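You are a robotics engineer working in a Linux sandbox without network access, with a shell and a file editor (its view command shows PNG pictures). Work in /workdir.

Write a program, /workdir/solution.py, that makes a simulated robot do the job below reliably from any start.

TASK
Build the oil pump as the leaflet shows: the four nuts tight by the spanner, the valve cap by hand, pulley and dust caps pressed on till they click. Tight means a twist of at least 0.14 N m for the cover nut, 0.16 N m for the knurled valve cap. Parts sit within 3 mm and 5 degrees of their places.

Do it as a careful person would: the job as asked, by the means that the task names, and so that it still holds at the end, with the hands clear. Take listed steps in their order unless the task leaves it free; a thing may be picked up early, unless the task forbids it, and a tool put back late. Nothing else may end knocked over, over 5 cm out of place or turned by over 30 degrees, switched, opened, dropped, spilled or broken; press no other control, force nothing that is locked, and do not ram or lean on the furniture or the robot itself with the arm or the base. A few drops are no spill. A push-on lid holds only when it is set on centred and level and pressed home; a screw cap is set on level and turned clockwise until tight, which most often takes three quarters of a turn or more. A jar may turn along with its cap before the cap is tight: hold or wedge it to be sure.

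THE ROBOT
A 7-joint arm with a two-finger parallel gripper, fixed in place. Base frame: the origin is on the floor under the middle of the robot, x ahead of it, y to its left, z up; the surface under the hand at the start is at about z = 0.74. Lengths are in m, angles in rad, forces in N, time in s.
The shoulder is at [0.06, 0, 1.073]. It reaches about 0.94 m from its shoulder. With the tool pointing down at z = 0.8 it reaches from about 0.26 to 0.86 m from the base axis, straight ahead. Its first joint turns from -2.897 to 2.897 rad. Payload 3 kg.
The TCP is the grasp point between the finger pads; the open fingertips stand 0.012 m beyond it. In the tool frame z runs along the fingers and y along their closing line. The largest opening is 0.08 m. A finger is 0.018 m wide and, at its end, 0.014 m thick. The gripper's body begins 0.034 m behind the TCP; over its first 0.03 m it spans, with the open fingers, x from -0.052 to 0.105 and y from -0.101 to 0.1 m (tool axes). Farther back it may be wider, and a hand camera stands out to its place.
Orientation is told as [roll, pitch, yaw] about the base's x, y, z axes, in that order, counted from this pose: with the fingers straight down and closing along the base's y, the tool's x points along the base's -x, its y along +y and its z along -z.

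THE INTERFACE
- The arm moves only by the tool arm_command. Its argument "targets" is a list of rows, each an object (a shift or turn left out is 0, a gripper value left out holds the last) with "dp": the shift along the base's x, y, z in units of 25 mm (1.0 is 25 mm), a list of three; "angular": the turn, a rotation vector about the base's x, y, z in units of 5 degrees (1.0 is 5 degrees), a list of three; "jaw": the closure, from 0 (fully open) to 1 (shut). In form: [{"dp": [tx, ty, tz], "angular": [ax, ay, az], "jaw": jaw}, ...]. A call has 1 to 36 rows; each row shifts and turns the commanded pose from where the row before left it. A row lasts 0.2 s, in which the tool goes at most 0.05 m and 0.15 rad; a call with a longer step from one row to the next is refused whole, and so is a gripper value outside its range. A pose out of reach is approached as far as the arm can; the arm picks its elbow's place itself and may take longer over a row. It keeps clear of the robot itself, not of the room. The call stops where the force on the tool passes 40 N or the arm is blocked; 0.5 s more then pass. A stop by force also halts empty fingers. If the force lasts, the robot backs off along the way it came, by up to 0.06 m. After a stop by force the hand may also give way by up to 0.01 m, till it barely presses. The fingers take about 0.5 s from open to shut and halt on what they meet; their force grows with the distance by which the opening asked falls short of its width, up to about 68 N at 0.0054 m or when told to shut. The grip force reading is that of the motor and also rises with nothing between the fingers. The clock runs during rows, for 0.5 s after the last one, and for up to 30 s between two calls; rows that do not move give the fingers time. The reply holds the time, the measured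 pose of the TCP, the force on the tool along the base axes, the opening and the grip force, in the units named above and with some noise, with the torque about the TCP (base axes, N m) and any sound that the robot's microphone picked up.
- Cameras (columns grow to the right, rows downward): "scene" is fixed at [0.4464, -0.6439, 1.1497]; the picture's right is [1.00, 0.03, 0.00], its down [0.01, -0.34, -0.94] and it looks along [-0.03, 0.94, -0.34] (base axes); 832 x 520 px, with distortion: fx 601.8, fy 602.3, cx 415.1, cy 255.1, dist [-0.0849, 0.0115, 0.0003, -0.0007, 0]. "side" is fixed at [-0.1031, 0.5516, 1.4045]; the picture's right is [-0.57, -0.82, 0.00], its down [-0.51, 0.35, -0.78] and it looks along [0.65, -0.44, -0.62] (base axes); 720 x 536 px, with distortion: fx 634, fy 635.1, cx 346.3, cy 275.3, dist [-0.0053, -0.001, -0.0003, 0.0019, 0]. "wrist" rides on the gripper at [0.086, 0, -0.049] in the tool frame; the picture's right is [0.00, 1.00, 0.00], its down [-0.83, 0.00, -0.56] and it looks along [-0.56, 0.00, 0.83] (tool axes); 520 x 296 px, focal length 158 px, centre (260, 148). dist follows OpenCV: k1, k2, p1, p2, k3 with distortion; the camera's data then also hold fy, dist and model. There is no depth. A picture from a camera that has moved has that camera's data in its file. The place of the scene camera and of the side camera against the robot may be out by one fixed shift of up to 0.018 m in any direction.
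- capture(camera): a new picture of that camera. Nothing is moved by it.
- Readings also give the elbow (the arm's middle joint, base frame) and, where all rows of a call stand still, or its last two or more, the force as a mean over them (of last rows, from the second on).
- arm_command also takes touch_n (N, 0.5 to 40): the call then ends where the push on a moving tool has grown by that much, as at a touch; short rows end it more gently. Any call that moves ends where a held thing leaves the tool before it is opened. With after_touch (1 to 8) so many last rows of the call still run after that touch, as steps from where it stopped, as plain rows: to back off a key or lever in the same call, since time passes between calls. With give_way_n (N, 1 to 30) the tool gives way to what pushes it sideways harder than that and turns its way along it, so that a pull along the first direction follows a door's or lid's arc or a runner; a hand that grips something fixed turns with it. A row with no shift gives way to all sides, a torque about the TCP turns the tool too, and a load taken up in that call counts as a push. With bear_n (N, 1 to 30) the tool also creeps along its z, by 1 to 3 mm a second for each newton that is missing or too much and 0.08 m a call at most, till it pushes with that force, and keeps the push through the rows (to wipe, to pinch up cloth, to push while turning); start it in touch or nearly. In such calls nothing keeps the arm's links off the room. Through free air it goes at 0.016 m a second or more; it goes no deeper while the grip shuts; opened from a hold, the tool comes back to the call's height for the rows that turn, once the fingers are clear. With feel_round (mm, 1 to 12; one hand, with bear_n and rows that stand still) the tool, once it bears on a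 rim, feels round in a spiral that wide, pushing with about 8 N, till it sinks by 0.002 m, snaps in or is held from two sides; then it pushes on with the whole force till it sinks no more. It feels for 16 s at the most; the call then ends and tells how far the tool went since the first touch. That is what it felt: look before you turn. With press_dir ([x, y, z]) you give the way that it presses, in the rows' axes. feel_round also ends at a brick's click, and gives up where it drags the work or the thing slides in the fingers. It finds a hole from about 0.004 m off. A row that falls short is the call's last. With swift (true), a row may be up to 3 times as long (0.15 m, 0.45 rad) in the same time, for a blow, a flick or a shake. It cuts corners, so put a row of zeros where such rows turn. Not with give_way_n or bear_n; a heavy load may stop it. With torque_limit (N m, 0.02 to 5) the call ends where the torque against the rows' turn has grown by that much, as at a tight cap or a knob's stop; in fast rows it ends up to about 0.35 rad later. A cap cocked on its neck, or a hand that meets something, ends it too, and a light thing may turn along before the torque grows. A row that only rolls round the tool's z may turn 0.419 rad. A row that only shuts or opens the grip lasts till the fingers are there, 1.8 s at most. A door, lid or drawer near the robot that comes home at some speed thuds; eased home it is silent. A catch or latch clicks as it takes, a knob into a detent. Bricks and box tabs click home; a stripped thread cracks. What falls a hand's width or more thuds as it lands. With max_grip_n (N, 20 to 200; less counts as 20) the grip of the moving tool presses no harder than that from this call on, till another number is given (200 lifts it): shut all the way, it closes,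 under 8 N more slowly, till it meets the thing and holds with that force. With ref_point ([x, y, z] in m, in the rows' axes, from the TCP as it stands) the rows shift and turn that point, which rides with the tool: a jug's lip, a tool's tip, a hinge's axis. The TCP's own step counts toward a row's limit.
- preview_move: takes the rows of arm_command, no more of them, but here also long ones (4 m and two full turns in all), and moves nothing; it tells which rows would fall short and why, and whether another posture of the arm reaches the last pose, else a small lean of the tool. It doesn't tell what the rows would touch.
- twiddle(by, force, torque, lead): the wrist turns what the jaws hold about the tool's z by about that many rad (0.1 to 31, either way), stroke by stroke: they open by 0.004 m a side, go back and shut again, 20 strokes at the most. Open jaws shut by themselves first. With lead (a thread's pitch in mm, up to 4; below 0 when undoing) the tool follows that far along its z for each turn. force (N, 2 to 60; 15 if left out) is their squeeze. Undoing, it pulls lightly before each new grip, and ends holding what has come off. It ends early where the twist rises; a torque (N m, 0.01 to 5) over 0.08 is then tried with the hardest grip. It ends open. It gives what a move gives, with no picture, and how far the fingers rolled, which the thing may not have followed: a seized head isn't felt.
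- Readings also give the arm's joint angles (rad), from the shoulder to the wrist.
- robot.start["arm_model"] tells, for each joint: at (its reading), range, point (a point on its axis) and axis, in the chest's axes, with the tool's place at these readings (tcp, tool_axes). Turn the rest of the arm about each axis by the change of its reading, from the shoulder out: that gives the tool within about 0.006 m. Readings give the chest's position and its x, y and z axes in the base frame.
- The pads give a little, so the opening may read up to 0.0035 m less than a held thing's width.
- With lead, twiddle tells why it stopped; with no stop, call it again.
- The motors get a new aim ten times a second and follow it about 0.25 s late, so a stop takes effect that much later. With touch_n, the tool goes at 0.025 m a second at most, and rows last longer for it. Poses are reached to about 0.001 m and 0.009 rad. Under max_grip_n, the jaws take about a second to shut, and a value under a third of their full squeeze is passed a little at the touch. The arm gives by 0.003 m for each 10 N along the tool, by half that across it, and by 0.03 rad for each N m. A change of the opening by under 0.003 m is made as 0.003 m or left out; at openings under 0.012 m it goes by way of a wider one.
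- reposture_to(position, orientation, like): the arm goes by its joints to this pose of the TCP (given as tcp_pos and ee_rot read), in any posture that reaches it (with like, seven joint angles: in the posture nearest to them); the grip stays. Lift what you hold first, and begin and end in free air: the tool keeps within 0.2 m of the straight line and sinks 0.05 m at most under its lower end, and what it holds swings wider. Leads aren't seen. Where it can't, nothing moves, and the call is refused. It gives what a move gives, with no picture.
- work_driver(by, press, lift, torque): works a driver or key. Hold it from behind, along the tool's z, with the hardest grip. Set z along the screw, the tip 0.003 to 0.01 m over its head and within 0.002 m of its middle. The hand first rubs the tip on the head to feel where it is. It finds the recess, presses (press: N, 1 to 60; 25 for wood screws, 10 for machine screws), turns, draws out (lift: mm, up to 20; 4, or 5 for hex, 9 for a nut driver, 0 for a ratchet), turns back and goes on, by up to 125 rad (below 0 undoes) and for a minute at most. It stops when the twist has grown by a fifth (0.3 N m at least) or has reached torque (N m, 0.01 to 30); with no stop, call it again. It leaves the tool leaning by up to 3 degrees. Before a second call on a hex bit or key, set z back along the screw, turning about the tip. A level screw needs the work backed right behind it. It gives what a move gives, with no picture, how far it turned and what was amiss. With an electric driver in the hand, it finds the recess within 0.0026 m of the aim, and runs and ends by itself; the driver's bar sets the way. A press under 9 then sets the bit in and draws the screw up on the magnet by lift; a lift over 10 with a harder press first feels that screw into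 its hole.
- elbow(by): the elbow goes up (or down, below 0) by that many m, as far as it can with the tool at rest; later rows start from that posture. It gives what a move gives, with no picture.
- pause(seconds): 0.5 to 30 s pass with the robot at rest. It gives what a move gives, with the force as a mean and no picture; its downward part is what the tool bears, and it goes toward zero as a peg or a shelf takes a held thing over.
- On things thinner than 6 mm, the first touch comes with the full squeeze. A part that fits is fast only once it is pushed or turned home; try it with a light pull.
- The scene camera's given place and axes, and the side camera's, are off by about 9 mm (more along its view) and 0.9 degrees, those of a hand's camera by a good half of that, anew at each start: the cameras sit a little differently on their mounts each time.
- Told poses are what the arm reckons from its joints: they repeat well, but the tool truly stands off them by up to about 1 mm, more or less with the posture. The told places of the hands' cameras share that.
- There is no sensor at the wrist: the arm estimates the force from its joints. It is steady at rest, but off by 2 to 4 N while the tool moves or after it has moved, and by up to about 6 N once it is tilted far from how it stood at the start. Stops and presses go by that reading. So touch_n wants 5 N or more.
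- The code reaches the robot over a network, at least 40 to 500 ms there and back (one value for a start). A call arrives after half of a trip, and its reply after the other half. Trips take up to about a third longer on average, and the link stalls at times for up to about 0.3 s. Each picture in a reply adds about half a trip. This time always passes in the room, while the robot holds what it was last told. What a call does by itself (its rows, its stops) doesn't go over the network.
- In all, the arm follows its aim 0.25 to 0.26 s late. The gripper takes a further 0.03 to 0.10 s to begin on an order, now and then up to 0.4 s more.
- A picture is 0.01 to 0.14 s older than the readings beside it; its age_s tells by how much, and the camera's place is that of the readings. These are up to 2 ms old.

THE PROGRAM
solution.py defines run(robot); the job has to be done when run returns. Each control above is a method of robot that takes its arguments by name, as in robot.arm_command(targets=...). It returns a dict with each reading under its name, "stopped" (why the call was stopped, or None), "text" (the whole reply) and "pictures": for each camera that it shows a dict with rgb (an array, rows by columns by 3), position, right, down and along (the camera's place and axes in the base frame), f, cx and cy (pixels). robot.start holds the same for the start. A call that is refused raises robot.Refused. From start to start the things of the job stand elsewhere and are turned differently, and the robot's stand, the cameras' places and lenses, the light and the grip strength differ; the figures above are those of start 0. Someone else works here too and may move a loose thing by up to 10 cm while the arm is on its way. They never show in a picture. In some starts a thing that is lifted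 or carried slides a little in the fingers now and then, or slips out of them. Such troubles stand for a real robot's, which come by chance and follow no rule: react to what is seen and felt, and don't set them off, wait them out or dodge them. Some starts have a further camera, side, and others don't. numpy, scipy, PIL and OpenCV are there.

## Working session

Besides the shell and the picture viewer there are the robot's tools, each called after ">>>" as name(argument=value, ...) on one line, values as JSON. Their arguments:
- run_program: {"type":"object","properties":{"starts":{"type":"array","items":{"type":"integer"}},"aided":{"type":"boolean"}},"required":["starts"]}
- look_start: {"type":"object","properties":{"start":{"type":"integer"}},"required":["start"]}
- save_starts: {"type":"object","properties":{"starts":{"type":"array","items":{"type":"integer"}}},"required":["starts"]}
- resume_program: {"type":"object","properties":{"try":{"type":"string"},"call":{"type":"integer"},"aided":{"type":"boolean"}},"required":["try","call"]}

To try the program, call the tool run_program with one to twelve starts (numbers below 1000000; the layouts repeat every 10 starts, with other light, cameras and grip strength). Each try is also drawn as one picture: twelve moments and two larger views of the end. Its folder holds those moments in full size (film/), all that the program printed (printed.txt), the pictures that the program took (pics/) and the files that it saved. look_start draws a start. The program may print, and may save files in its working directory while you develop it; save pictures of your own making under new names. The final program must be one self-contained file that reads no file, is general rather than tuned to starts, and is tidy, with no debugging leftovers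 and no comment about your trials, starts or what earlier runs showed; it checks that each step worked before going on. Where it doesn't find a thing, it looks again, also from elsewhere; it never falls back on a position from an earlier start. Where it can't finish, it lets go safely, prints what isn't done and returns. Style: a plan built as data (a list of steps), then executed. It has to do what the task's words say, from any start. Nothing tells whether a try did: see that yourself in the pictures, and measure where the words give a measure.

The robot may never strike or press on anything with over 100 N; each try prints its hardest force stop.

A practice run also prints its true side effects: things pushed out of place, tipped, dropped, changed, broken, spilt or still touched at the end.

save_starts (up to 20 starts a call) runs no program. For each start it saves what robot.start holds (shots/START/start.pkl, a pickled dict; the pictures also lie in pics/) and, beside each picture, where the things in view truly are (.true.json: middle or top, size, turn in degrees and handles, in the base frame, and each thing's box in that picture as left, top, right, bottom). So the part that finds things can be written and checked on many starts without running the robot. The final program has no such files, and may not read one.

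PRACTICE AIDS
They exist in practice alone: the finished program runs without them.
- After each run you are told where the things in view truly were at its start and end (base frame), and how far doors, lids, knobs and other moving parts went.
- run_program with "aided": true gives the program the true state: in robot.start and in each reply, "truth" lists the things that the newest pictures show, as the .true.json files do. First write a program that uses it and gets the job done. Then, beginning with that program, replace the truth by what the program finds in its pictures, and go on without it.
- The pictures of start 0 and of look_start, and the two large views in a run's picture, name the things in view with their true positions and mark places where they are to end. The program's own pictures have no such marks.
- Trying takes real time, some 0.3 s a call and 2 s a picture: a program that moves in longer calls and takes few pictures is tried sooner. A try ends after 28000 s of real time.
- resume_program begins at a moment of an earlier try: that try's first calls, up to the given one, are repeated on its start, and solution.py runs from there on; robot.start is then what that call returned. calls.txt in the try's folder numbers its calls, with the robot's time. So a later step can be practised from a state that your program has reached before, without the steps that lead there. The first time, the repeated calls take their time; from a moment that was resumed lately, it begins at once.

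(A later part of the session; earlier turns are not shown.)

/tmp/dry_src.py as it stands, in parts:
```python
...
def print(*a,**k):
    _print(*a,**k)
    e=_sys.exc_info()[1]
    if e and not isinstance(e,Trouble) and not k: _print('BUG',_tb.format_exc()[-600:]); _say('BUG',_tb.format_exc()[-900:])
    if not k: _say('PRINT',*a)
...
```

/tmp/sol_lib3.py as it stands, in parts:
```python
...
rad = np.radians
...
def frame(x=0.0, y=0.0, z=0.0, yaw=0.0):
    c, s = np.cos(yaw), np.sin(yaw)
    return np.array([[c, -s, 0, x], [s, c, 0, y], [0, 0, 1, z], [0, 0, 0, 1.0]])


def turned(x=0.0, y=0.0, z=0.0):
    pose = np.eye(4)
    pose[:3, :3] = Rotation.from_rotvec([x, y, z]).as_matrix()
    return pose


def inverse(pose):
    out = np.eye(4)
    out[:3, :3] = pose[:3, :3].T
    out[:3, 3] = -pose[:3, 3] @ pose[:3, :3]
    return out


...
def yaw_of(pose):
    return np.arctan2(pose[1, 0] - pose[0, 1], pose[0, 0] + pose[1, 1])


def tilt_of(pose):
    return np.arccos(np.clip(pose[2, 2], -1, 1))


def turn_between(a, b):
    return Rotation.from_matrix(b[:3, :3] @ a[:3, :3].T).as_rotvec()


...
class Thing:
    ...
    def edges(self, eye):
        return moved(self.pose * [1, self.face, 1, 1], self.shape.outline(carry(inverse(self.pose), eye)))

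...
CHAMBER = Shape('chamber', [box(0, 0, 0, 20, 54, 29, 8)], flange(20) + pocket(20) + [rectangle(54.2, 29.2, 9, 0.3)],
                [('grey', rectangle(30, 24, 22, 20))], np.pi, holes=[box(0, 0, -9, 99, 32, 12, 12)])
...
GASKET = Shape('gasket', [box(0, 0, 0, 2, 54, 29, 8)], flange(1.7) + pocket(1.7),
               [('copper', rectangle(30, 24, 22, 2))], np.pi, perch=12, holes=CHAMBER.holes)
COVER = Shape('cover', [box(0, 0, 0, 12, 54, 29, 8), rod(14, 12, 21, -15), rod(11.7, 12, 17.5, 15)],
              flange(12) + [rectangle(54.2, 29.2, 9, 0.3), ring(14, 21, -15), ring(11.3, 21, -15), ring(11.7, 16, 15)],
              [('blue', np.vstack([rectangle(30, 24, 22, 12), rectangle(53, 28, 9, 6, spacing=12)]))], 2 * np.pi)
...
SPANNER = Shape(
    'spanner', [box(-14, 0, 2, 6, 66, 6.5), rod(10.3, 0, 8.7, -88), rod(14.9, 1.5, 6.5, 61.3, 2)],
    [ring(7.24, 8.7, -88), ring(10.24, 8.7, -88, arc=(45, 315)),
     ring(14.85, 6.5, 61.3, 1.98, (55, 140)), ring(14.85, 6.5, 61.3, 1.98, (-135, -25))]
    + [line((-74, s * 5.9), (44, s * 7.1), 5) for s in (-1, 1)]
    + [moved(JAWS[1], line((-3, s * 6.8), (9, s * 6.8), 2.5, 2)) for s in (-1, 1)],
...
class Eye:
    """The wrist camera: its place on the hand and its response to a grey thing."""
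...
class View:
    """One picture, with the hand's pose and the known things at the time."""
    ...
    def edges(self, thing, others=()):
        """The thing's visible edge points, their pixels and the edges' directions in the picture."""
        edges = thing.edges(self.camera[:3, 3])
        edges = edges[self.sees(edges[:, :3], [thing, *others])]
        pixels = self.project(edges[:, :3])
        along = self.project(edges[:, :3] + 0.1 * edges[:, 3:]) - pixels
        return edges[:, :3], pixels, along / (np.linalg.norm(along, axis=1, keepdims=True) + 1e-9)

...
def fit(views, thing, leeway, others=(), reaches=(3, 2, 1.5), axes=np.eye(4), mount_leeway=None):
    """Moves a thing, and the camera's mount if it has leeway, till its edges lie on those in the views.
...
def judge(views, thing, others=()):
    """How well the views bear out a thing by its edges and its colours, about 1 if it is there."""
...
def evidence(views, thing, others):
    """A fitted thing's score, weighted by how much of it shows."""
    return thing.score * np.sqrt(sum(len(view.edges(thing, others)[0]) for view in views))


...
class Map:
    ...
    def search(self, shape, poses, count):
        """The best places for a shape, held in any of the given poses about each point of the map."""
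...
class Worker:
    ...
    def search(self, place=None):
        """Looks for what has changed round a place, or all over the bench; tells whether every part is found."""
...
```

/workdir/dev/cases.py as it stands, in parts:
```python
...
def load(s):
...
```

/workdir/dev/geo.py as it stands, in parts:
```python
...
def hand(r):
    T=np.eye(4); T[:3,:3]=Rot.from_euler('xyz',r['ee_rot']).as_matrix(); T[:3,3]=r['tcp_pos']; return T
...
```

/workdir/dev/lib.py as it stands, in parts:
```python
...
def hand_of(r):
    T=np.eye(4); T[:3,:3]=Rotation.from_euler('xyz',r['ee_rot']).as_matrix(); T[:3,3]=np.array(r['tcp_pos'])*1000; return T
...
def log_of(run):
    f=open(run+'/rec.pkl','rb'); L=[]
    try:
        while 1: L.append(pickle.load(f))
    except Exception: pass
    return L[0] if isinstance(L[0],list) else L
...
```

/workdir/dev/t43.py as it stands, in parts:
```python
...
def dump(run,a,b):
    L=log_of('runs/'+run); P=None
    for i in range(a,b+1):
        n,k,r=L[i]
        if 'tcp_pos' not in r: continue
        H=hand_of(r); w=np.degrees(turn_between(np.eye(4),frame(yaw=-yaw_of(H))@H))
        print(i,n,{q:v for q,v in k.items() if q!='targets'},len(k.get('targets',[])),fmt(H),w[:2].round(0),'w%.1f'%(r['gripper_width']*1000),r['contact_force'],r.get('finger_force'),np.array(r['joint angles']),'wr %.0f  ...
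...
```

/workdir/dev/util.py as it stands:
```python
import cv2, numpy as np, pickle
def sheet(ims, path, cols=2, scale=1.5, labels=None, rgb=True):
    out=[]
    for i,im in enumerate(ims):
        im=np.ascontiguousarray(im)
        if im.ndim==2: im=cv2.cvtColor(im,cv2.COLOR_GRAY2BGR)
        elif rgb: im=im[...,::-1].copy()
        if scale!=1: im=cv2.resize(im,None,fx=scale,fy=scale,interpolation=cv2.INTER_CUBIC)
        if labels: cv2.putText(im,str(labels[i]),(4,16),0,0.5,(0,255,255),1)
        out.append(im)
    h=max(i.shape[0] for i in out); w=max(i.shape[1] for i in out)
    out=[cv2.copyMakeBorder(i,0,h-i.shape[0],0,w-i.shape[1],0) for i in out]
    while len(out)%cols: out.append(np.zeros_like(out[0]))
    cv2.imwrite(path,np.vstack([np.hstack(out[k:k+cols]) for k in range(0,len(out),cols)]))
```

```bash
cd /workdir && ls runs | tail -50 | tr '\n' ' '; echo; grep -h "hold seen\|took" runs/056_start92/dbg.txt | tail -22 | cut -c1-190; grep -h "hold seen\|took" runs/055_start75/dbg.txt | tail -22 | cut -c1-190
```

```text
051_start54 051_start55 051_start56 051_start57 051_start58 051_start59 052_start510 052_start511 052_start512 052_start513 052_start514 052_start515 052_start516 052_start517 053_start60 053_start61 053_start62 053_start63 053_start64 053_start65 053_start66 053_start67 053_start68 053_start69 054_start61 054_start62 054_start63 054_start66 055_start70 055_start71 055_start72 055_start73 055_start74 055_start75 055_start76 055_start77 055_start78 055_start79 056_start80 056_start81 056_start82 056_start83 056_start84 056_start85 056_start86 056_start87 056_start88 056_start89 056_start92 056_start96 
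[1203 t2081] took (364.4,-26.9,24.0|90.9) 0.98  hand (364.6,-26.8,49.8|90.8) hold (-0.3,0.0,-9.8|0.0) w13.2
[1207 t2091] hold seen [0.0, 0.0, -0.0] [0.0, 0.0, -0.0] 0.82  w13.2 (-10.7,0.3,-14.3|0.2|-0.1,6.2)
[1230 t2132] hold seen [-0.0, 0.0, 0.0] [0.0, -0.0, 0.0] 0.80  w12.8 (-11.0,0.5,-13.8|0.5|-0.1,6.1)
[1254 t2175] hold seen [0.0, -0.0, 0.0] [0.0, -0.0, -0.0] 0.91  w12.8 (-8.5,0.7,-15.8|0.8|-0.1,9.2)
[1256 t2182] hold seen [0.0, 0.0, 0.0] [0.0, -0.0, 0.0] 0.74  w12.8 (-11.1,1.0,-17.6|1.0|-0.1,9.6)
[1280 t2221] took (363.5,-24.3,24.0|90.7) 0.95  hand (363.5,-24.4,49.7|90.6) hold (-0.4,0.0,-9.7|0.0) w12.8
[1284 t2232] hold seen [0.0, 0.0, -0.0] [-0.0, 0.0, -0.0] 0.87  w12.8 (-0.4,0.2,-9.4|0.1|-0.3,-0.1)
[1308 t2276] hold seen [-0.0, 0.0, -0.0] [0.0, 0.0, 0.0] 0.87  w12.8 (-0.4,0.2,-9.2|-0.1|-0.2,0.2)
[1326 t2312] hold seen [-0.0, -0.0, 0.0] [0.0, -0.0, -0.0] 0.95  w12.8 (-0.2,0.1,-9.4|0.1)
[1357 t2370] hold seen [0.0, 0.0, 0.0] [-0.0, -0.0, -0.0] 0.76  w12.8 (-0.3,0.1,-9.4|0.0)
[1382 t2418] hold seen [0.0, 0.0, -0.0] [-0.0, -0.0, -0.0] 0.84  w12.8 (-0.3,0.1,-9.2|0.0|0.2,-0.1)
[1405 t2460] hold seen [-0.0, -0.0, -0.0] [-0.0, 0.0, 0.0] 0.99  w12.8 (0.0,-0.0,-9.5|0.0|0.5,-0.5)
[1441 t2525] hold seen [-0.0, 0.0, -0.0] [-0.0, 0.0, 0.0] 0.92  w12.8 (-0.2,0.1,-9.0|0.1|0.5,0.1)
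[1468 t2574] hold seen [-0.0, 0.0, 0.0] [0.0, -0.0, -0.0] 0.90  w12.8 (0.1,0.2,-9.3|0.1|0.6,-0.3)
[1486 t2602] took (31.8,170.1,0.0|-0.0) 0.21  hand (32.0,170.4,46.1|135.1) hold (0.1,0.2,-9.3|0.1|0.6,-0.3) w18.0
[1531 t2668] took (40.8,113.9,0.0|90.0) 1.00  hand (40.9,113.6,36.3|120.0) hold (-0.4,0.0,-20.7|-30.0) w10.8
[1558 t2711] took (133.7,-177.4,0.0|-0.0) 0.79  hand (132.7,-178.1,43.1|150.1) hold (0.2,0.0,-27.3|-150.0) w10.8
[1588 t2758] took (276.8,25.8,14.0|-0.0) 1.08  hand (276.4,25.5,44.1|135.0) hold (-0.6,0.0,-14.2|-135.0) w25.2
[1677 t2936] took (155.1,-116.3,0.0|-0.0) 1.00  hand (155.0,-116.1,31.9|150.1) hold (0.2,0.0,-15.3|-150.0) w20.8
[1714 t3000] took (-153.3,14.6,14.0|-0.0) 0.97  hand (-153.2,14.6,44.5|-150.0) hold (0.2,0.0,-14.4|150.0) w42.4
[1747 t3057] took (110.9,171.1,0.0|-0.0) 1.02  hand (111.0,171.1,32.4|105.0|0.0,-21.8) hold (-6.5,0.0,-15.6|-105.0|-21.3,-5.7) w16.8
[1779 t3111] took (269.3,78.8,14.0|-0.0) 1.03  hand (269.1,78.6,46.4|120.1|0.0,-22.0) hold (-6.0,0.0,-15.6|-120.0|-19.1,-11.0) w16.8
[1210 t1985] took (-118.7,90.8,10.9|72.7|101.3,-5.7) 0.48  hand (-92.4,146.4,20.1|52.2|-1.1,-14.4) hold (12.5,0.0,-15.9|0.1|0.6,-0.4) w24.0
[1246 t2052] took (-72.8,119.4,-0.5|-108.6|1.4,0.3) 1.00  hand (-72.0,121.9,30.5|71.6|-0.7,-4.0) hold (-3.8,-0.1,-15.0|-180.0|0.7,-3.9) w12.8
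[1248 t2054] hold seen [0.0, 0.0, -0.0] [-0.0, -0.0, -0.0] 0.85  w12.8 (-3.7,-0.1,-15.3|179.9|0.7,-3.7)
[1262 t2078] took (-54.4,135.9,0.0|-108.7) 0.97  hand (-54.2,135.7,28.5|-108.6) hold (-0.1,0.0,-12.7|0.0) w12.9
[1266 t2088] hold seen [-0.0, -0.0, -0.0] [0.0, -0.0, 0.0] 0.92  w12.9 (-0.2,-0.0,-12.4|-0.1|-0.1,0.9)
[1284 t2122] hold seen [0.0, -0.0, -0.0] [0.0, -0.0, 0.0] 1.03  w12.9 (0.1,-0.1,-12.5|0.0|-0.1,0.7)
[1324 t2190] hold seen [0.0, 0.0, -0.0] [0.0, -0.0, -0.0] 0.99  w12.9 (0.0,0.0,-12.9|-0.0|-0.2,0.6)
[1347 t2228] hold seen [-0.0, 0.0, 0.0] [0.0, -0.0, 0.0] 0.93  w12.9 (0.2,0.0,-12.7|0.3|-0.1,1.1)
[1370 t2260] took (96.2,-168.9,0.0|-0.0) 1.06  hand (96.5,-168.7,37.5|165.0) hold (-0.5,0.0,-21.3|-165.0) w10.4
[1372 t2264] hold seen [0.4, -0.2, 0.5] [-0.0, 8.6, -0.0] 0.99  w10.4 
[1400 t2304] took (-49.8,-171.0,0.0|-0.0) 0.51  hand (-49.8,-171.3,42.7|179.8) hold (0.1,0.0,-27.2|-180.0) w10.8
[1402 t2308] hold seen [0.1, 0.0, -0.4] [-0.1, -2.1, -0.0] 0.78  w10.8 
[1429 t2344] took (259.8,82.5,14.0|-0.0) 0.96  hand (259.7,82.2,44.1|134.9) hold (-0.4,0.0,-14.9|-135.0) w25.6
[1431 t2348] hold seen [1.8, 0.0, -0.6] [0.0, -0.7, 0.0] 1.10  w25.6 
[1522 t2500] took (19.5,150.2,0.0|-0.0) 1.07  hand (20.0,149.5,31.4|150.1) hold (0.4,0.0,-16.2|-150.0) w20.6
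[1524 t2504] hold seen [3.7, 0.1, -2.0] [-0.1, -3.1, -0.0] 0.65  w20.6 
[1557 t2555] took (-192.0,-1.7,14.0|-0.0) 1.06  hand (-191.4,-1.9,43.8|-180.0) hold (0.0,0.0,-14.7|-180.0) w42.8
[1559 t2559] hold seen [0.9, 0.1, -0.9] [0.0, -1.3, 0.0] 0.97  w42.8 
[1590 t2608] took (108.7,115.0,0.0|-0.0) 0.99  hand (108.6,114.3,32.6|-135.0|-0.1,-22.1) hold (-6.8,0.0,-15.7|135.0|15.6,-15.6) w16.9
[1592 t2614] hold seen [4.4, 0.0, -3.6] [-0.0, -3.7, 0.0] 0.74  w16.9 
[1620 t2653] took (247.0,134.5,14.0|-0.0) 1.02  hand (247.0,134.1,46.9|120.1|-0.1,-21.9) hold (-6.6,0.0,-16.0|-120.0|-19.1,-11.0) w17.0
[1622 t2659] hold seen [0.1, 0.0, -2.0] [-0.2, 10.0, 0.1] 0.66  w17.0 
```

```bash
cd /workdir && cat > dev/t71.py <<'E'
from lib import *
import re
def parse(s):
    p=re.split(r'[|,]',s); p=[float(q) for q in p]
    T=frame(p[0],p[1],p[2],rad(p[3]))
    if len(p)>4: T=T@turned(rad(p[4]),rad(p[5]))
    return T
def cases(run):
    L=open(f'runs/{run}/dbg.txt').read().split('\n'); hold=None; out=[]; face=1
    for l in L:
        m=re.search(r'\[(\d+) t\d+\] (.*)',l)
        if not m: continue
        c,t=int(m[1]),m[2]
        if t.startswith('visit spanner'): face=-1 if 'FLIPPED' in t else 1
        if t.startswith('took'):
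            hold=parse(re.search(r'hold \((.*?)\)',t)[1])
        if t.startswith('hold seen') and t.rstrip().endswith(')'):
            new=parse(re.findall(r'\((.*?)\)',t)[-1]); out.append((c,hold,new,face)); hold=new
    return out
if __name__=='__main__':
    D=[]
    for run in sys.argv[1:]:
        C=cases(run)
        if not C: continue
        S=pickle.load(open(f'runs/{run}/state_15.pkl','rb')); eye=Eye(S['mount'],S['white'])
        L=log_of('runs/'+run)
        for c,h,n,face in C:
            last=next(r for _,_,r in L[c::-1] if 'tcp_pos' in r); r=L[c][2]
            if 'png' not in r: print('no pic',run,c); continue
            D.append(dict(run=run,call=c,hold=h,new=n,face=face,png=r['png'],lens=r['lens'],hand=hand_of(last),width=last['gripper_width']*1000,mount=S['mount'],white=S['white']))
        print(run,len(C))
    pickle.dump(D,open('dev/inhand.pkl','wb'))
E
cd /workdir && python3 dev/t71.py 056_start92 056_start89 055_start7{0,1,3,4,5,6,7,8,9} 053_start6{0,1,2,3,4,5,6,7,8,9} 054_start6{1,2,3,6} 2>&1 | tr '\n' ' '
```

```text
056_start92 31 056_start89 12 055_start70 13 055_start71 12 055_start73 13 055_start74 13 055_start75 14 055_start76 13 055_start77 13 055_start78 13 055_start79 12 053_start60 13 053_start61 37 053_start62 17 053_start63 12 053_start64 30 053_start65 15 053_start67 49 053_start68 15 053_start69 12 054_start61 3 054_start62 2 054_start63 2 054_start66 5 
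```

```bash
cd /workdir && cat > dev/t72.py <<'E'
from lib import *
D=pickle.load(open('dev/inhand.pkl','rb'))
def view_of(d): return View(Eye(d['mount'],d['white']),dict(d['lens'],rgb=cv2.imdecode(d['png'],1)),d['hand'],d['width'])
def pit(H): return np.degrees(Rotation.from_matrix((frame(yaw=-yaw_of(H))@H)[:3,:3]).as_rotvec()[1])
def f(H): return f'({H[0,3]:.1f},{H[2,3]:.1f},p{pit(H):.1f})'
if __name__=='__main__':
  for i,d in enumerate(D):
    if np.linalg.norm(d['hold'][:3,3]-d['new'][:3,3])<1.5: continue
    v=view_of(d); held=Thing(SPANNER,None,face=d['face']); hold=d['hold']
    guesses=[replace(held,pose=v.hand@frame(x,0,z)@turned(y=p)@hold) for x in range(-8,9,2) for z in (0,-3) for p in rad(np.arange(-10,11,2))]
    guesses=sorted(guesses,key=lambda t:-judge([v],t))[:6]+[replace(held,pose=v.hand@hold)]
    F=[fit([v],t,(2,0.3,2,0.01,0.05,0.01),(),(4,3,2,1.5),axes=v.hand) for t in guesses]
    b=max(F[:6],key=lambda t:t.score); e=max(F,key=lambda t:evidence([v],t,()))
    g=lambda t:f'{f(inverse(v.hand)@t.pose)} {t.score:.2f} n{len(v.edges(t)[0])}'
    print(i,d['run'][:3]+d['run'][9:],d['call'],f(hold),'best',g(b),'| stay',g(F[-1]),'| ev',g(e) if e is not b and e is not F[-1] else 'best' if e is b else 'stay')
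E
python3 dev/t72.py
```

```text
4 05692 884 (0.2,-10.2,p0.5) best (0.2,-10.1,p0.5) 0.79 n71 | stay (0.2,-10.1,p0.5) 0.79 n71 | ev best
5 05692 886 (-10.3,-14.6,p6.7) best (-8.9,-16.3,p7.7) 0.84 n35 | stay (-10.8,-14.7,p5.7) 0.74 n36 | ev best
6 05692 913 (-0.0,-9.8,p0.0) best (-8.5,-14.5,p7.0) 0.79 n36 | stay (-0.2,-9.4,p-0.1) 0.78 n72 | ev (-0.2,-9.4,p-0.1) 0.78 n72
7 05692 936 (-8.4,-14.2,p7.0) best (-13.4,-14.2,p7.1) 0.85 n37 | stay (-9.4,-15.1,p7.4) 0.81 n35 | ev best
9 05692 983 (-13.7,-14.1,p6.9) best (-8.1,-15.1,p7.7) 0.84 n35 | stay (-14.0,-13.9,p6.7) 0.82 n37 | ev best
11 05692 1033 (-8.9,-14.2,p6.4) best (-12.7,-13.6,p5.2) 0.87 n36 | stay (-9.2,-14.1,p6.1) 0.86 n36 | ev best
13 05692 1083 (-13.3,-13.8,p5.3) best (-11.7,-14.1,p6.1) 0.79 n36 | stay (-13.9,-13.9,p5.5) 0.70 n37 | ev best
14 05692 1106 (-8.7,-14.3,p6.5) best (-12.5,-13.7,p5.5) 0.84 n36 | stay (-8.9,-14.2,p6.2) 0.82 n36 | ev best
15 05692 1129 (-12.7,-13.8,p5.2) best (-13.2,-14.1,p6.7) 0.80 n37 | stay (-13.2,-14.1,p6.7) 0.80 n37 | ev best
16 05692 1154 (-15.3,-13.6,p6.3) best (-9.7,-14.1,p5.7) 0.82 n36 | stay (-15.3,-13.7,p6.2) 0.78 n37 | ev best
17 05692 1178 (-9.7,-14.2,p5.7) best (-9.1,-16.1,p9.4) 0.83 n35 | stay (-10.1,-14.5,p6.6) 0.68 n35 | ev (-1.5,-15.0,p5.3) 0.67 n59
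19 05692 1207 (-0.3,-9.8,p0.0) best (-10.6,-13.7,p6.7) 0.79 n37 | stay (-0.1,-9.6,p-0.1) 0.79 n72 | ev (-0.1,-9.6,p-0.1) 0.79 n72
21 05692 1254 (-11.0,-13.8,p6.1) best (-8.4,-15.8,p9.2) 0.91 n35 | stay (-11.5,-14.2,p7.3) 0.72 n35 | ev best
22 05692 1256 (-8.5,-15.8,p9.2) best (-11.2,-17.7,p9.2) 0.70 n38 | stay (-9.0,-15.6,p6.7) 0.69 n35 | ev best
33 05689 936 (0.3,-9.6,p-0.1) best (4.4,-9.0,p0.1) 1.00 n92 | stay (0.4,-8.5,p-0.6) 0.73 n80 | ev best
39 05689 1086 (4.6,-9.3,p0.2) best (8.1,-9.6,p-0.3) 0.87 n98 | stay (5.1,-8.9,p-0.6) 0.61 n92 | ev best
95 05575 889 (-0.1,-9.5,p0.2) best (3.9,-11.4,p-1.2) 0.99 n97 | stay (0.6,-10.0,p-0.8) 0.72 n92 | ev (3.9,-11.4,p-1.2) 0.99 n98
96 05575 911 (3.9,-11.4,p-1.2) best (5.5,-11.4,p-0.4) 0.95 n95 | stay (4.3,-11.9,p-1.1) 0.71 n97 | ev best
100 05575 1003 (5.5,-11.6,p0.3) best (9.6,-13.7,p-0.6) 0.96 n94 | stay (6.0,-11.9,p0.0) 0.62 n94 | ev best
101 05575 1036 (9.6,-13.7,p-0.6) best (12.7,-15.9,p-0.6) 0.97 n93 | stay (9.5,-15.0,p-0.7) 0.71 n92 | ev best
110 05576 906 (-0.6,-9.5,p0.0) best (1.1,-8.7,p-0.1) 0.88 n81 | stay (0.9,-8.5,p0.0) 0.90 n79 | ev stay
118 05576 1091 (1.5,-8.7,p-0.4) best (5.8,-8.8,p-0.0) 1.05 n93 | stay (3.0,-9.0,p-1.1) 0.79 n85 | ev best
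119 05576 1128 (5.8,-8.8,p0.0) best (9.4,-9.1,p-0.3) 0.98 n95 | stay (6.4,-8.9,p-1.1) 0.71 n91 | ev best
161 05360 866 (-0.3,-9.0,p-0.2) best (-0.4,-8.2,p1.3) 0.97 n88 | stay (-0.4,-8.2,p1.3) 0.97 n88 | ev best
167 05360 1004 (-0.3,-10.0,p1.6) best (-1.1,-15.0,p5.1) 0.67 n86 | stay (-0.2,-9.4,p0.9) 0.66 n91 | ev (-0.2,-9.4,p0.9) 0.66 n91
168 05360 1027 (-0.0,-8.5,p0.0) best (-0.1,-8.4,p0.3) 0.81 n90 | stay (-0.1,-8.4,p0.3) 0.81 n90 | ev best
169 05360 1050 (-0.4,-10.6,p2.2) best (0.1,-8.7,p0.3) 0.95 n90 | stay (-0.4,-11.3,p2.5) 0.75 n88 | ev best
171 05360 1112 (-0.1,-10.0,p1.1) best (0.1,-8.6,p0.4) 1.00 n90 | stay (0.1,-8.6,p0.4) 1.00 n90 | ev best
175 05361 912 (0.2,-9.4,p-0.1) best (0.2,-9.7,p-0.4) 0.94 n71 | stay (0.2,-9.7,p-0.4) 0.94 n71 | ev best
176 05361 933 (-0.3,-12.6,p2.5) best (-9.2,-14.1,p6.7) 0.82 n35 | stay (-0.5,-12.4,p3.3) 0.62 n69 | ev (-1.0,-14.1,p5.0) 0.69 n61
177 05361 958 (-0.2,-11.0,p2.2) best (0.2,-9.0,p0.4) 0.93 n69 | stay (-0.2,-10.9,p2.2) 0.64 n69 | ev best
180 05361 1025 (0.3,-9.1,p0.6) best (0.3,-9.1,p0.3) 0.91 n70 | stay (0.3,-9.1,p0.3) 0.91 n70 | ev best
182 05361 1083 (-0.2,-12.5,p2.6) best (0.5,-10.4,p-1.0) 0.93 n72 | stay (-0.2,-11.1,p2.0) 0.55 n68 | ev best
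184 05361 1154 (-0.2,-14.3,p3.2) best (-0.6,-16.2,p4.7) 0.85 n53 | stay (-0.3,-14.4,p3.4) 0.75 n65 | ev best
196 05361 1542 (-0.3,-9.7,p0.4) best (-0.1,-9.6,p0.4) 1.02 n71 | stay (-0.1,-9.6,p0.4) 1.02 n71 | ev best
197 05361 1580 (-0.7,-13.7,p3.3) best (-0.1,-10.0,p0.1) 0.90 n71 | stay (-0.7,-13.7,p3.2) 0.71 n66 | ev best
203 05361 1826 (-0.8,-13.8,p3.1) best (-10.0,-16.2,p5.8) 0.84 n37 | stay (-0.8,-14.1,p2.8) 0.70 n66 | ev (-1.2,-16.3,p4.4) 0.84 n55
205 05361 1909 (-0.9,-15.2,p3.5) best (-1.4,-17.4,p5.0) 0.89 n55 | stay (-0.8,-14.3,p2.7) 0.74 n67 | ev best
206 05361 1949 (-0.7,-13.7,p2.3) best (-0.2,-10.5,p-1.3) 0.85 n71 | stay (-0.6,-12.4,p0.9) 0.63 n69 | ev best
207 05361 1996 (-0.8,-15.7,p2.4) best (-9.3,-15.1,p5.6) 0.82 n41 | stay (-0.6,-14.9,p1.5) 0.63 n71 | ev (-1.0,-17.9,p3.5) 0.79 n60
208 05361 2038 (-0.4,-14.1,p0.9) best (-9.2,-16.1,p4.1) 0.86 n40 | stay (-0.4,-13.7,p1.2) 0.63 n70 | ev (-0.7,-16.0,p2.8) 0.75 n64
222 05362 1103 (-0.1,-10.4,p-0.5) best (3.9,-11.3,p-0.8) 0.87 n97 | stay (0.5,-10.8,p-1.1) 0.64 n90 | ev best
224 05362 1163 (4.3,-11.8,p-0.8) best (6.4,-12.6,p-1.3) 0.95 n96 | stay (4.6,-11.9,p-1.1) 0.73 n98 | ev best
225 05362 1189 (6.3,-14.2,p-0.3) best (6.3,-12.3,p-0.7) 1.01 n96 | stay (6.3,-12.2,p-0.5) 1.00 n96 | ev best
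227 05363 811 (-0.6,-9.3,p0.0) best (-1.1,-9.6,p-0.3) 0.94 n84 | stay (-1.1,-9.6,p-0.3) 0.94 n84 | ev best
229 05363 857 (-0.7,-11.2,p1.7) best (-0.4,-9.2,p0.1) 0.88 n84 | stay (-0.5,-9.1,p0.3) 0.87 n83 | ev best
238 05364 773 (-0.0,-10.3,p0.0) best (0.0,-9.9,p0.0) 0.88 n71 | stay (0.0,-9.9,p0.0) 0.88 n71 | ev best
239 05364 813 (-9.3,-14.0,p4.4) best (-9.8,-15.3,p3.3) 0.79 n38 | stay (-9.8,-15.3,p3.3) 0.79 n38 | ev best
246 05364 1099 (-6.8,-14.0,p4.7) best (-13.4,-14.1,p4.5) 0.73 n38 | stay (-7.1,-14.3,p4.6) 0.67 n38 | ev best
247 05364 1141 (-8.1,-15.9,p6.7) best (-9.0,-16.8,p2.6) 0.70 n38 | stay (-8.0,-14.2,p4.2) 0.56 n39 | ev (-1.0,-16.0,p4.1) 0.66 n62
249 05364 1222 (-10.7,-19.1,p9.7) best (-11.5,-19.8,p9.3) 0.83 n48 | stay (-11.5,-19.8,p9.3) 0.83 n48 | ev (-14.8,-19.0,p9.4) 0.83 n49
251 05364 1304 (-8.8,-19.4,p8.2) best (-10.6,-21.2,p11.6) 0.79 n48 | stay (-9.3,-20.2,p9.3) 0.74 n49 | ev (-15.5,-19.7,p10.8) 0.79 n49
252 05364 1342 (-10.2,-20.5,p9.8) best (-4.5,-20.0,p9.9) 0.79 n58 | stay (-9.7,-18.7,p9.3) 0.78 n47 | ev best
254 05364 1411 (0.2,-10.1,p0.0) best (9.4,-8.9,p-9.4) 0.98 n79 | stay (1.0,-12.3,p-2.3) 0.26 n74 | ev best
255 05364 1450 (9.4,-8.8,p-9.4) best (9.4,-8.8,p-9.0) 0.86 n80 | stay (9.4,-8.8,p-9.0) 0.86 n80 | ev best
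256 05364 1472 (9.6,-11.3,p-7.4) best (9.5,-9.3,p-9.3) 1.02 n81 | stay (9.6,-9.9,p-8.9) 0.95 n85 | ev best
262 05364 1609 (9.5,-9.0,p-8.9) best (9.5,-9.0,p-8.9) 0.96 n81 | stay (9.5,-9.0,p-8.9) 0.96 n81 | ev best
265 05364 1680 (9.8,-12.9,p-6.6) best (10.0,-14.9,p-4.6) 0.74 n97 | stay (9.9,-12.4,p-6.3) 0.75 n97 | ev stay
266 05364 1718 (9.7,-9.5,p-8.3) best (9.7,-9.1,p-8.9) 0.96 n81 | stay (9.8,-9.0,p-8.8) 0.96 n81 | ev best
268 05365 784 (-0.3,-10.1,p0.0) best (-0.1,-10.0,p0.0) 0.84 n89 | stay (-0.1,-10.0,p0.0) 0.84 n89 | ev best
270 05365 868 (-0.7,-14.6,p2.9) best (-1.6,-19.9,p6.6) 0.77 n73 | stay (-0.6,-14.5,p2.9) 0.67 n90 | ev (-1.0,-16.9,p4.5) 0.73 n87
272 05365 916 (-0.1,-12.0,p1.4) best (0.1,-10.0,p-0.2) 0.90 n89 | stay (0.1,-10.0,p-0.2) 0.90 n89 | ev best
276 05365 1003 (0.2,-10.2,p-0.7) best (0.2,-10.3,p-0.8) 0.87 n91 | stay (0.2,-10.2,p-0.8) 0.84 n91 | ev best
283 05367 922 (-0.8,-9.9,p0.0) best (2.9,-11.1,p-1.1) 0.89 n89 | stay (-0.3,-10.1,p-0.9) 0.57 n81 | ev best
287 05367 1029 (2.8,-11.1,p0.7) best (4.9,-11.8,p0.7) 0.94 n92 | stay (3.4,-11.4,p0.7) 0.70 n89 | ev best
288 05367 1053 (4.9,-11.7,p0.7) best (4.9,-11.8,p0.8) 0.90 n92 | stay (4.9,-11.8,p0.8) 0.90 n92 | ev best
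289 05367 1064 (4.6,-14.1,p2.4) best (5.2,-12.1,p0.3) 0.96 n93 | stay (4.9,-14.5,p2.1) 0.71 n93 | ev best
290 05367 1080 (5.2,-12.1,p0.4) best (7.6,-12.9,p-0.0) 0.92 n95 | stay (5.6,-12.1,p0.2) 0.61 n94 | ev best
293 05367 1151 (7.5,-13.0,p-0.1) best (7.6,-13.0,p-0.4) 0.89 n94 | stay (7.6,-13.0,p-0.4) 0.89 n94 | ev best
296 05367 1250 (6.8,-17.2,p3.0) best (6.7,-18.8,p3.7) 0.82 n87 | stay (7.0,-17.4,p2.6) 0.75 n92 | ev best
297 05367 1289 (6.8,-19.0,p3.8) best (9.4,-21.5,p4.0) 0.86 n83 | stay (6.5,-18.0,p3.5) 0.53 n88 | ev (10.5,-18.6,p-4.0) 0.81 n97
299 05367 1367 (9.6,-19.7,p2.7) best (9.3,-21.7,p4.1) 0.89 n81 | stay (9.7,-19.7,p2.5) 0.78 n88 | ev best
300 05367 1406 (9.3,-21.5,p4.0) best (9.0,-21.2,p4.3) 0.88 n81 | stay (9.1,-21.3,p4.2) 0.86 n82 | ev best
301 05367 1503 (30.3,-24.8,p-13.9) best (30.6,-25.9,p-15.6) 0.48 n86 | stay (30.9,-25.1,p-14.2) 0.29 n69 | ev best
303 05367 1527 (0.0,-12.2,p-0.2) best (-0.7,-16.6,p3.2) 0.83 n75 | stay (0.1,-10.9,p-1.0) 0.56 n83 | ev best
311 05367 1842 (-0.8,-18.9,p3.6) best (0.9,-19.4,p3.4) 0.89 n75 | stay (1.0,-18.9,p3.0) 0.87 n78 | ev (1.0,-18.9,p3.1) 0.88 n77
312 05367 1882 (0.9,-19.4,p3.4) best (3.2,-19.9,p3.1) 0.90 n83 | stay (2.0,-19.2,p3.2) 0.66 n80 | ev best
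315 05367 2101 (-1.6,-12.5,p20.0) best (-0.2,-12.7,p13.3) 0.37 n62 | stay (-0.7,-11.1,p18.4) 0.50 n61 | ev stay
316 05367 2117 (-0.2,-12.7,p0.0) best (2.4,-17.3,p3.6) 0.89 n84 | stay (1.3,-12.9,p-1.7) 0.48 n89 | ev best
325 05367 2473 (2.2,-18.6,p3.6) best (5.5,-19.6,p3.1) 0.90 n87 | stay (2.7,-17.7,p3.9) 0.58 n81 | ev best
327 05367 2551 (5.5,-19.7,p3.0) best (7.1,-19.7,p3.2) 0.87 n87 | stay (7.1,-19.7,p3.2) 0.88 n87 | ev stay
335 05368 946 (0.3,-9.4,p-0.2) best (3.8,-10.4,p-0.9) 0.88 n81 | stay (3.4,-10.8,p-1.5) 0.82 n82 | ev best
338 05368 1011 (3.8,-10.3,p-0.1) best (7.2,-11.6,p-1.4) 0.84 n90 | stay (6.0,-11.1,p-1.3) 0.68 n88 | ev best
339 05368 1033 (7.2,-11.6,p-1.4) best (7.2,-11.4,p-1.0) 0.85 n90 | stay (7.2,-11.5,p-1.0) 0.84 n90 | ev best
340 05368 1060 (6.9,-14.4,p0.9) best (6.8,-12.9,p-2.4) 0.88 n92 | stay (6.8,-14.8,p1.1) 0.73 n90 | ev best
341 05368 1094 (6.3,-18.7,p3.7) best (9.3,-22.7,p5.2) 0.75 n82 | stay (6.8,-18.0,p3.6) 0.52 n87 | ev best
343 05368 1161 (10.1,-18.2,p1.8) best (12.9,-14.8,p-1.7) 0.99 n95 | stay (10.2,-18.3,p1.6) 0.46 n92 | ev best
344 05368 1190 (12.9,-14.9,p-1.7) best (12.5,-14.5,p-1.1) 0.94 n95 | stay (12.5,-14.5,p-1.1) 0.94 n95 | ev best
346 05368 1253 (12.7,-17.8,p0.4) best (12.6,-14.5,p-1.3) 1.03 n95 | stay (12.3,-18.5,p1.4) 0.73 n92 | ev best
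355 05369 999 (-0.5,-9.6,p0.9) best (-0.5,-9.5,p0.8) 0.86 n84 | stay (-0.5,-9.5,p0.8) 0.86 n84 | ev best
357 05369 1063 (-0.8,-12.7,p3.2) best (-0.4,-10.0,p0.9) 1.02 n84 | stay (-0.8,-13.0,p2.9) 0.66 n83 | ev best
359 05461 139 (-55.1,-32.7,p-14.4) best (-54.0,-34.8,p-16.8) 1.06 n52 | stay (-54.9,-35.0,p-17.3) 1.03 n52 | ev best
360 05461 315 (-58.4,-20.0,p-4.4) best (-55.3,-30.6,p-13.4) 0.81 n51 | stay (-57.4,-23.7,p-5.8) 0.86 n50 | ev stay
368 05466 379 (29.6,-12.9,p-5.0) best (31.4,-12.5,p-4.2) 0.87 n71 | stay (30.2,-11.6,p-3.9) 0.80 n70 | ev (31.2,-15.3,p-2.3) 0.86 n93
369 05466 496 (55.0,-33.5,p15.7) best (55.8,-35.1,p16.1) 0.89 n60 | stay (55.0,-34.7,p16.2) 0.86 n59 | ev best
370 05466 510 (-0.1,-12.8,p0.0) best (-2.1,-12.9,p0.6) 0.89 n66 | stay (0.4,-13.6,p0.5) 0.99 n71 | ev stay
```

```bash
cd /workdir && cat > dev/t73.py <<'E'
from t72 import *
def check(v,held,hold):
    def merit(t):
        t.score=judge([v],t)
        return evidence([v],t,())*(1-1.5*tilt_of(inverse(v.hand@hold)@t.pose))
    guesses=[replace(held,pose=v.hand@frame(x,0,z)@turned(y=p)@hold) for x in range(-8,9,2) for z in (0,-3) for p in rad(np.arange(-10,11,2))]
    guesses=sorted(guesses,key=merit)[-6:]
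    return max([fit([v],t,(2,0.3,2,0.01,0.05,0.01),(),(4,3,2,1.5),axes=v.hand) for t in guesses],key=merit)
prev=None
part=int(sys.argv[1])
runs=sorted({d['run'] for d in D})[part::2]
for d in D:
    if d['run'] not in runs: continue
    if prev is None or prev['run']!=d['run']: print('\n'+d['run'],end=': ')
    if prev is None or prev['run']!=d['run'] or not np.allclose(prev['new'],d['hold']): hold=d['hold']; print('TOOK',f(hold),end=' ')
    v=view_of(d); t=check(v,Thing(SPANNER,None,face=d['face']),hold); H=inverse(v.hand)@t.pose
    same=np.linalg.norm(H[:3,3]-hold[:3,3])<1.0 and abs(pit(H)-pit(hold))<1
    print('.' if same and t.score>.6 else f"{d['call']}{f(H)}{t.score:.2f}",end=' ')
    if t.score>0.6: hold=H
    prev=d
E
(python3 dev/t73.py 0 > /tmp/a0 & python3 dev/t73.py 1 > /tmp/a1; wait); cat /tmp/a0 /tmp/a1
```

```text
056_start89: TOOK (0.1,-9.5,p0.0) . . 936(4.4,-9.0,p0.1)1.00 . . . . . 1086(8.1,-9.6,p-0.3)0.87 . . . 
055_start71: TOOK (-0.2,-9.8,p0.0) . . 836(-0.1,-8.7,p1.3)0.99 . . . . . . . . . 
055_start74: TOOK (-0.5,-9.7,p0.0) . . . . . . . . . . . . . 
055_start76: TOOK (-0.6,-9.7,p0.0) . . 906(1.0,-8.6,p0.0)0.90 . . . . . . . 1091(5.8,-8.8,p-0.0)1.05 1128(9.4,-9.1,p-0.3)0.97 . 
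055_start78: TOOK (-0.1,-9.8,p0.0) . . . . . . . . . . . . . 
053_start60: TOOK (0.0,-9.5,p0.0) . . 866(-0.4,-8.2,p1.3)0.96 . . . . . . . . . . 
053_start62: TOOK (-0.4,-10.4,p0.0) . . . . . 934(-0.2,-10.2,p0.8)0.94 . . . . . . . 1103(3.9,-11.3,p-0.8)0.87 . 1163(6.4,-12.6,p-1.3)0.95 . 
053_start64: TOOK (-0.0,-10.3,p0.0) . . . . . . . . . . . . . . . TOOK (0.2,-10.1,p0.0) 1368(8.9,-9.9,p-0.1)0.89 1411(9.4,-8.7,p-9.5)0.95 . . . . . . . . . . . . . 
053_start67: TOOK (-0.8,-9.9,p0.0) 922(2.9,-11.1,p-1.1)0.89 934(2.7,-11.1,p0.9)1.00 . . 1029(4.9,-11.8,p0.7)0.94 . . 1080(7.5,-13.0,p-0.0)0.92 . . . . . . 1289(10.3,-14.9,p-0.7)0.99 . . . TOOK (30.3,-24.8,p-13.9) 1503(30.6,-25.9,p-15.6)0.48 TOOK (-0.1,-12.9,p0.0) 1519(0.1,-11.7,p-0.4)0.74 1527(-0.7,-16.7,p3.3)0.86 1567(-1.0,-18.4,p4.4)0.88 . . . . . . 1842(0.9,-19.3,p3.4)0.91 1882(3.2,-20.0,p3.1)0.89 . . TOOK (-1.6,-12.5,p20.0) 2101(0.4,-11.9,p18.3)0.61 TOOK (-0.2,-12.7,p0.0) 2117(2.4,-17.3,p3.6)0.89 . . . . . . . . 2473(5.5,-19.6,p3.1)0.90 . 2551(7.1,-19.9,p3.3)0.89 TOOK (-28.3,-17.7,p4.9) 2625(-28.4,-16.0,p3.2)0.81 TOOK (-0.5,-12.4,p0.0) . . . 
053_start69: TOOK (-0.5,-10.0,p0.0) . . 853(-0.7,-9.2,p1.1)0.96 . . . . . . . . . 
054_start62: TOOK (0.9,-15.6,p-4.3) . TOOK (0.1,-12.2,p0.0) . 
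054_start66: TOOK (-46.7,-41.6,p-24.5) 262(-45.7,-42.4,p-24.6)1.04 TOOK (25.4,-20.9,p-35.4) 341(27.8,-22.3,p-41.5)0.26 TOOK (29.6,-12.9,p-5.0) 379(31.2,-15.3,p-2.3)0.86 TOOK (55.0,-33.5,p15.7) 496(55.8,-35.1,p16.1)0.89 TOOK (-0.1,-12.8,p0.0) . 
056_start92: TOOK (0.0,-10.0,p0.0) . . . . . . TOOK (-0.0,-9.8,p0.0) . . . . . . . . . . . . . TOOK (-0.3,-9.8,p0.0) . . . . TOOK (-0.4,-9.7,p0.0) . . . . . . . . 
055_start70: TOOK (-0.0,-10.0,p0.0) . . . . . . . . . . . . . 
055_start73: TOOK (0.2,-9.4,p0.0) . . . . . . . . . . . . . 
055_start75: TOOK (-0.1,-9.9,p0.0) . 889(3.9,-11.3,p-1.2)0.99 911(5.5,-11.4,p-0.4)0.96 . . . 1003(9.6,-13.7,p-0.6)0.96 1036(12.7,-15.9,p-0.6)0.97 . TOOK (-3.8,-15.0,p-3.9) . TOOK (-0.1,-12.7,p0.0) . . . . 
055_start77: TOOK (0.1,-9.9,p0.0) . . 855(0.3,-9.1,p1.1)0.95 . . . 947(0.5,-9.2,p0.2)0.83 . . . . . 1106(0.9,-9.9,p-0.1)0.93 
055_start79: TOOK (-0.2,-9.9,p0.0) . . . . . . . . . . . . 
053_start61: TOOK (-0.1,-9.6,p0.0) . . . . . . . . . . . . . . . . . . . . . . . TOOK (-0.4,-10.3,p0.0) . . . . . . . . . . . . . . 
053_start63: TOOK (-0.9,-9.9,p0.0) . . . . . . . . . . . . 
053_start65: TOOK (-0.3,-10.1,p0.0) . . . . . . . . . . . . . . . 
053_start68: TOOK (0.0,-9.9,p0.0) . . . 946(4.0,-10.6,p-1.0)0.83 . . 1011(7.2,-11.6,p-1.4)0.84 . . 1094(10.5,-13.2,p-1.2)0.98 . 1161(12.9,-14.9,p-1.5)1.03 . . . 
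054_start61: TOOK (-55.1,-32.7,p-14.4) 139(-54.0,-34.8,p-16.8)1.06 TOOK (-58.4,-20.0,p-4.4) 315(-57.4,-23.7,p-5.8)0.86 TOOK (-0.3,-13.4,p0.0) . 
054_start63: TOOK (6.7,-13.1,p0.0) . TOOK (-0.2,-12.5,p0.0) . 
```

```bash
cd /workdir && cat > dev/t74.py <<'E'
from t72 import *
import re
from t71 import parse
def check(v,held,hold,new):
    def merit(t):
        t.score=judge([v],t)
        return evidence([v],t,())*(1-1.5*tilt_of(inverse(v.hand@hold)@t.pose)) if new else t.score
    guesses=[replace(held,pose=v.hand@frame(x,0,z)@turned(y=p)@hold) for x in range(-8,9,2) for z in (0,-3) for p in rad(np.arange(-10,11,2))]
    guesses=sorted(guesses,key=merit)[-6:]
    return max([fit([v],t,(2,0.3,2,0.01,0.05,0.01),(),(4,3,2,1.5),axes=v.hand) for t in guesses],key=merit)
if sys.argv[1]=='0':
  for d in D:
    if d['run']=='053_start67' and d['call'] in (1527,1567,2117):
        v=view_of(d); t=check(v,Thing(SPANNER,None,face=-1),frame(0,0,-12.7),1); print(d['call'],f(inverse(v.hand)@t.pose),round(t.score,2))
runs=(['056_start92','056_start89']+[f'055_start{s}' for s in range(70,80)]+[f'053_start{s}' for s in range(60,70)])[int(sys.argv[1])::2]
for run in runs:
    L=log_of('runs/'+run); S=pickle.load(open(f'runs/{run}/state_5.pkl','rb')); eye=Eye(S['mount'],S['white']); print(run,end=' ')
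    for l in open(f'runs/{run}/dbg.txt'):
        m=re.search(r'\[(\d+) t\d+\] (.*)',l)
        if not m: continue
        c,t=int(m[1]),m[2]
        if t.startswith('=='): shape={'6':CHAMBER,'9':GASKET,'10':COVER}.get(t.split()[1])
        if t.startswith('took'): hold=parse(re.search(r'hold \((.*?)\)',t)[1])
        if t.startswith('hold seen') and shape and 'png' in L[c][2]:
            last=next(r for _,_,r in L[c::-1] if 'tcp_pos' in r); r=L[c][2]
            v=View(eye,dict(r['lens'],rgb=cv2.imdecode(r['png'],1)),hand_of(last),last['gripper_width']*1000)
            o=[]
            for new in (0,1):
                t=check(v,Thing(shape,None),hold,new); e=Thing(shape,v.hand@hold); dd=v.hand[:3,:3].T@(t.middle-e.middle); p=np.degrees(v.hand[:3,:3].T@turn_between(e.pose,t.pose))[1]
                o.append(f'{dd[0]:.1f},{dd[2]:.1f},p{p:.1f}|{t.score:.2f}' if np.linalg.norm(dd)>1.3 or t.score<.6 else '.')
            print(shape.name[:2],c if o!=['.','.'] else '',o[0],'=' if o[0]==o[1] else '-> '+o[1],end='; ')
    print()
E
(python3 dev/t74.py 0 > /tmp/a0 & python3 dev/t74.py 1 > /tmp/a1; wait); cat /tmp/a0 /tmp/a1
```

```text
1527 (-0.1,-13.5,p0.6) 0.98
1567 (-0.2,-13.6,p0.4) 0.97
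2117 (2.9,-13.1,p0.8) 0.96
056_start92 ch  . =; ga  . =; co  . =; 
055_start70 ch  . =; ga  . =; co  . =; 
056_start89 ch  . =; ga  . =; co  . =; co  . =; 
055_start71 ch  . =; ga  . =; co  . =; 
055_start73 ch  . =; ga  . =; co  . =; 
055_start75 ch  . =; ga  . =; co  . =; 
055_start77 ch  . =; ga  . =; co  . =; 
055_start79 ch  . =; ga  . =; co  . =; 
053_start61 ch  . =; ga  . =; co 398 1.4,-1.1,p-0.1|0.96 =; 
053_start63 ch  . =; ga  . =; co 322 1.7,-1.3,p-0.6|0.73 =; 
053_start65 ch  . =; ga  . =; co  . =; 
053_start67 ch  . =; ga  . =; co 468 -0.6,-5.3,p-0.6|0.85 =; 
053_start69 ch  . =; ga  . =; co  . =; Traceback (most recent call last):
  File "/workdir/dev/t74.py", line 17, in <module>
    L=log_of('runs/'+run); S=pickle.load(open(f'runs/{run}/state_5.pkl','rb')); eye=Eye(S['mount'],S['white']); print(run,end=' ')
                                         ~~~~^^^^^^^^^^^^^^^^^^^^^^^^^^^^^^^^
FileNotFoundError: [Errno 2] No such file or directory: 'runs/055_start72/state_5.pkl'
```

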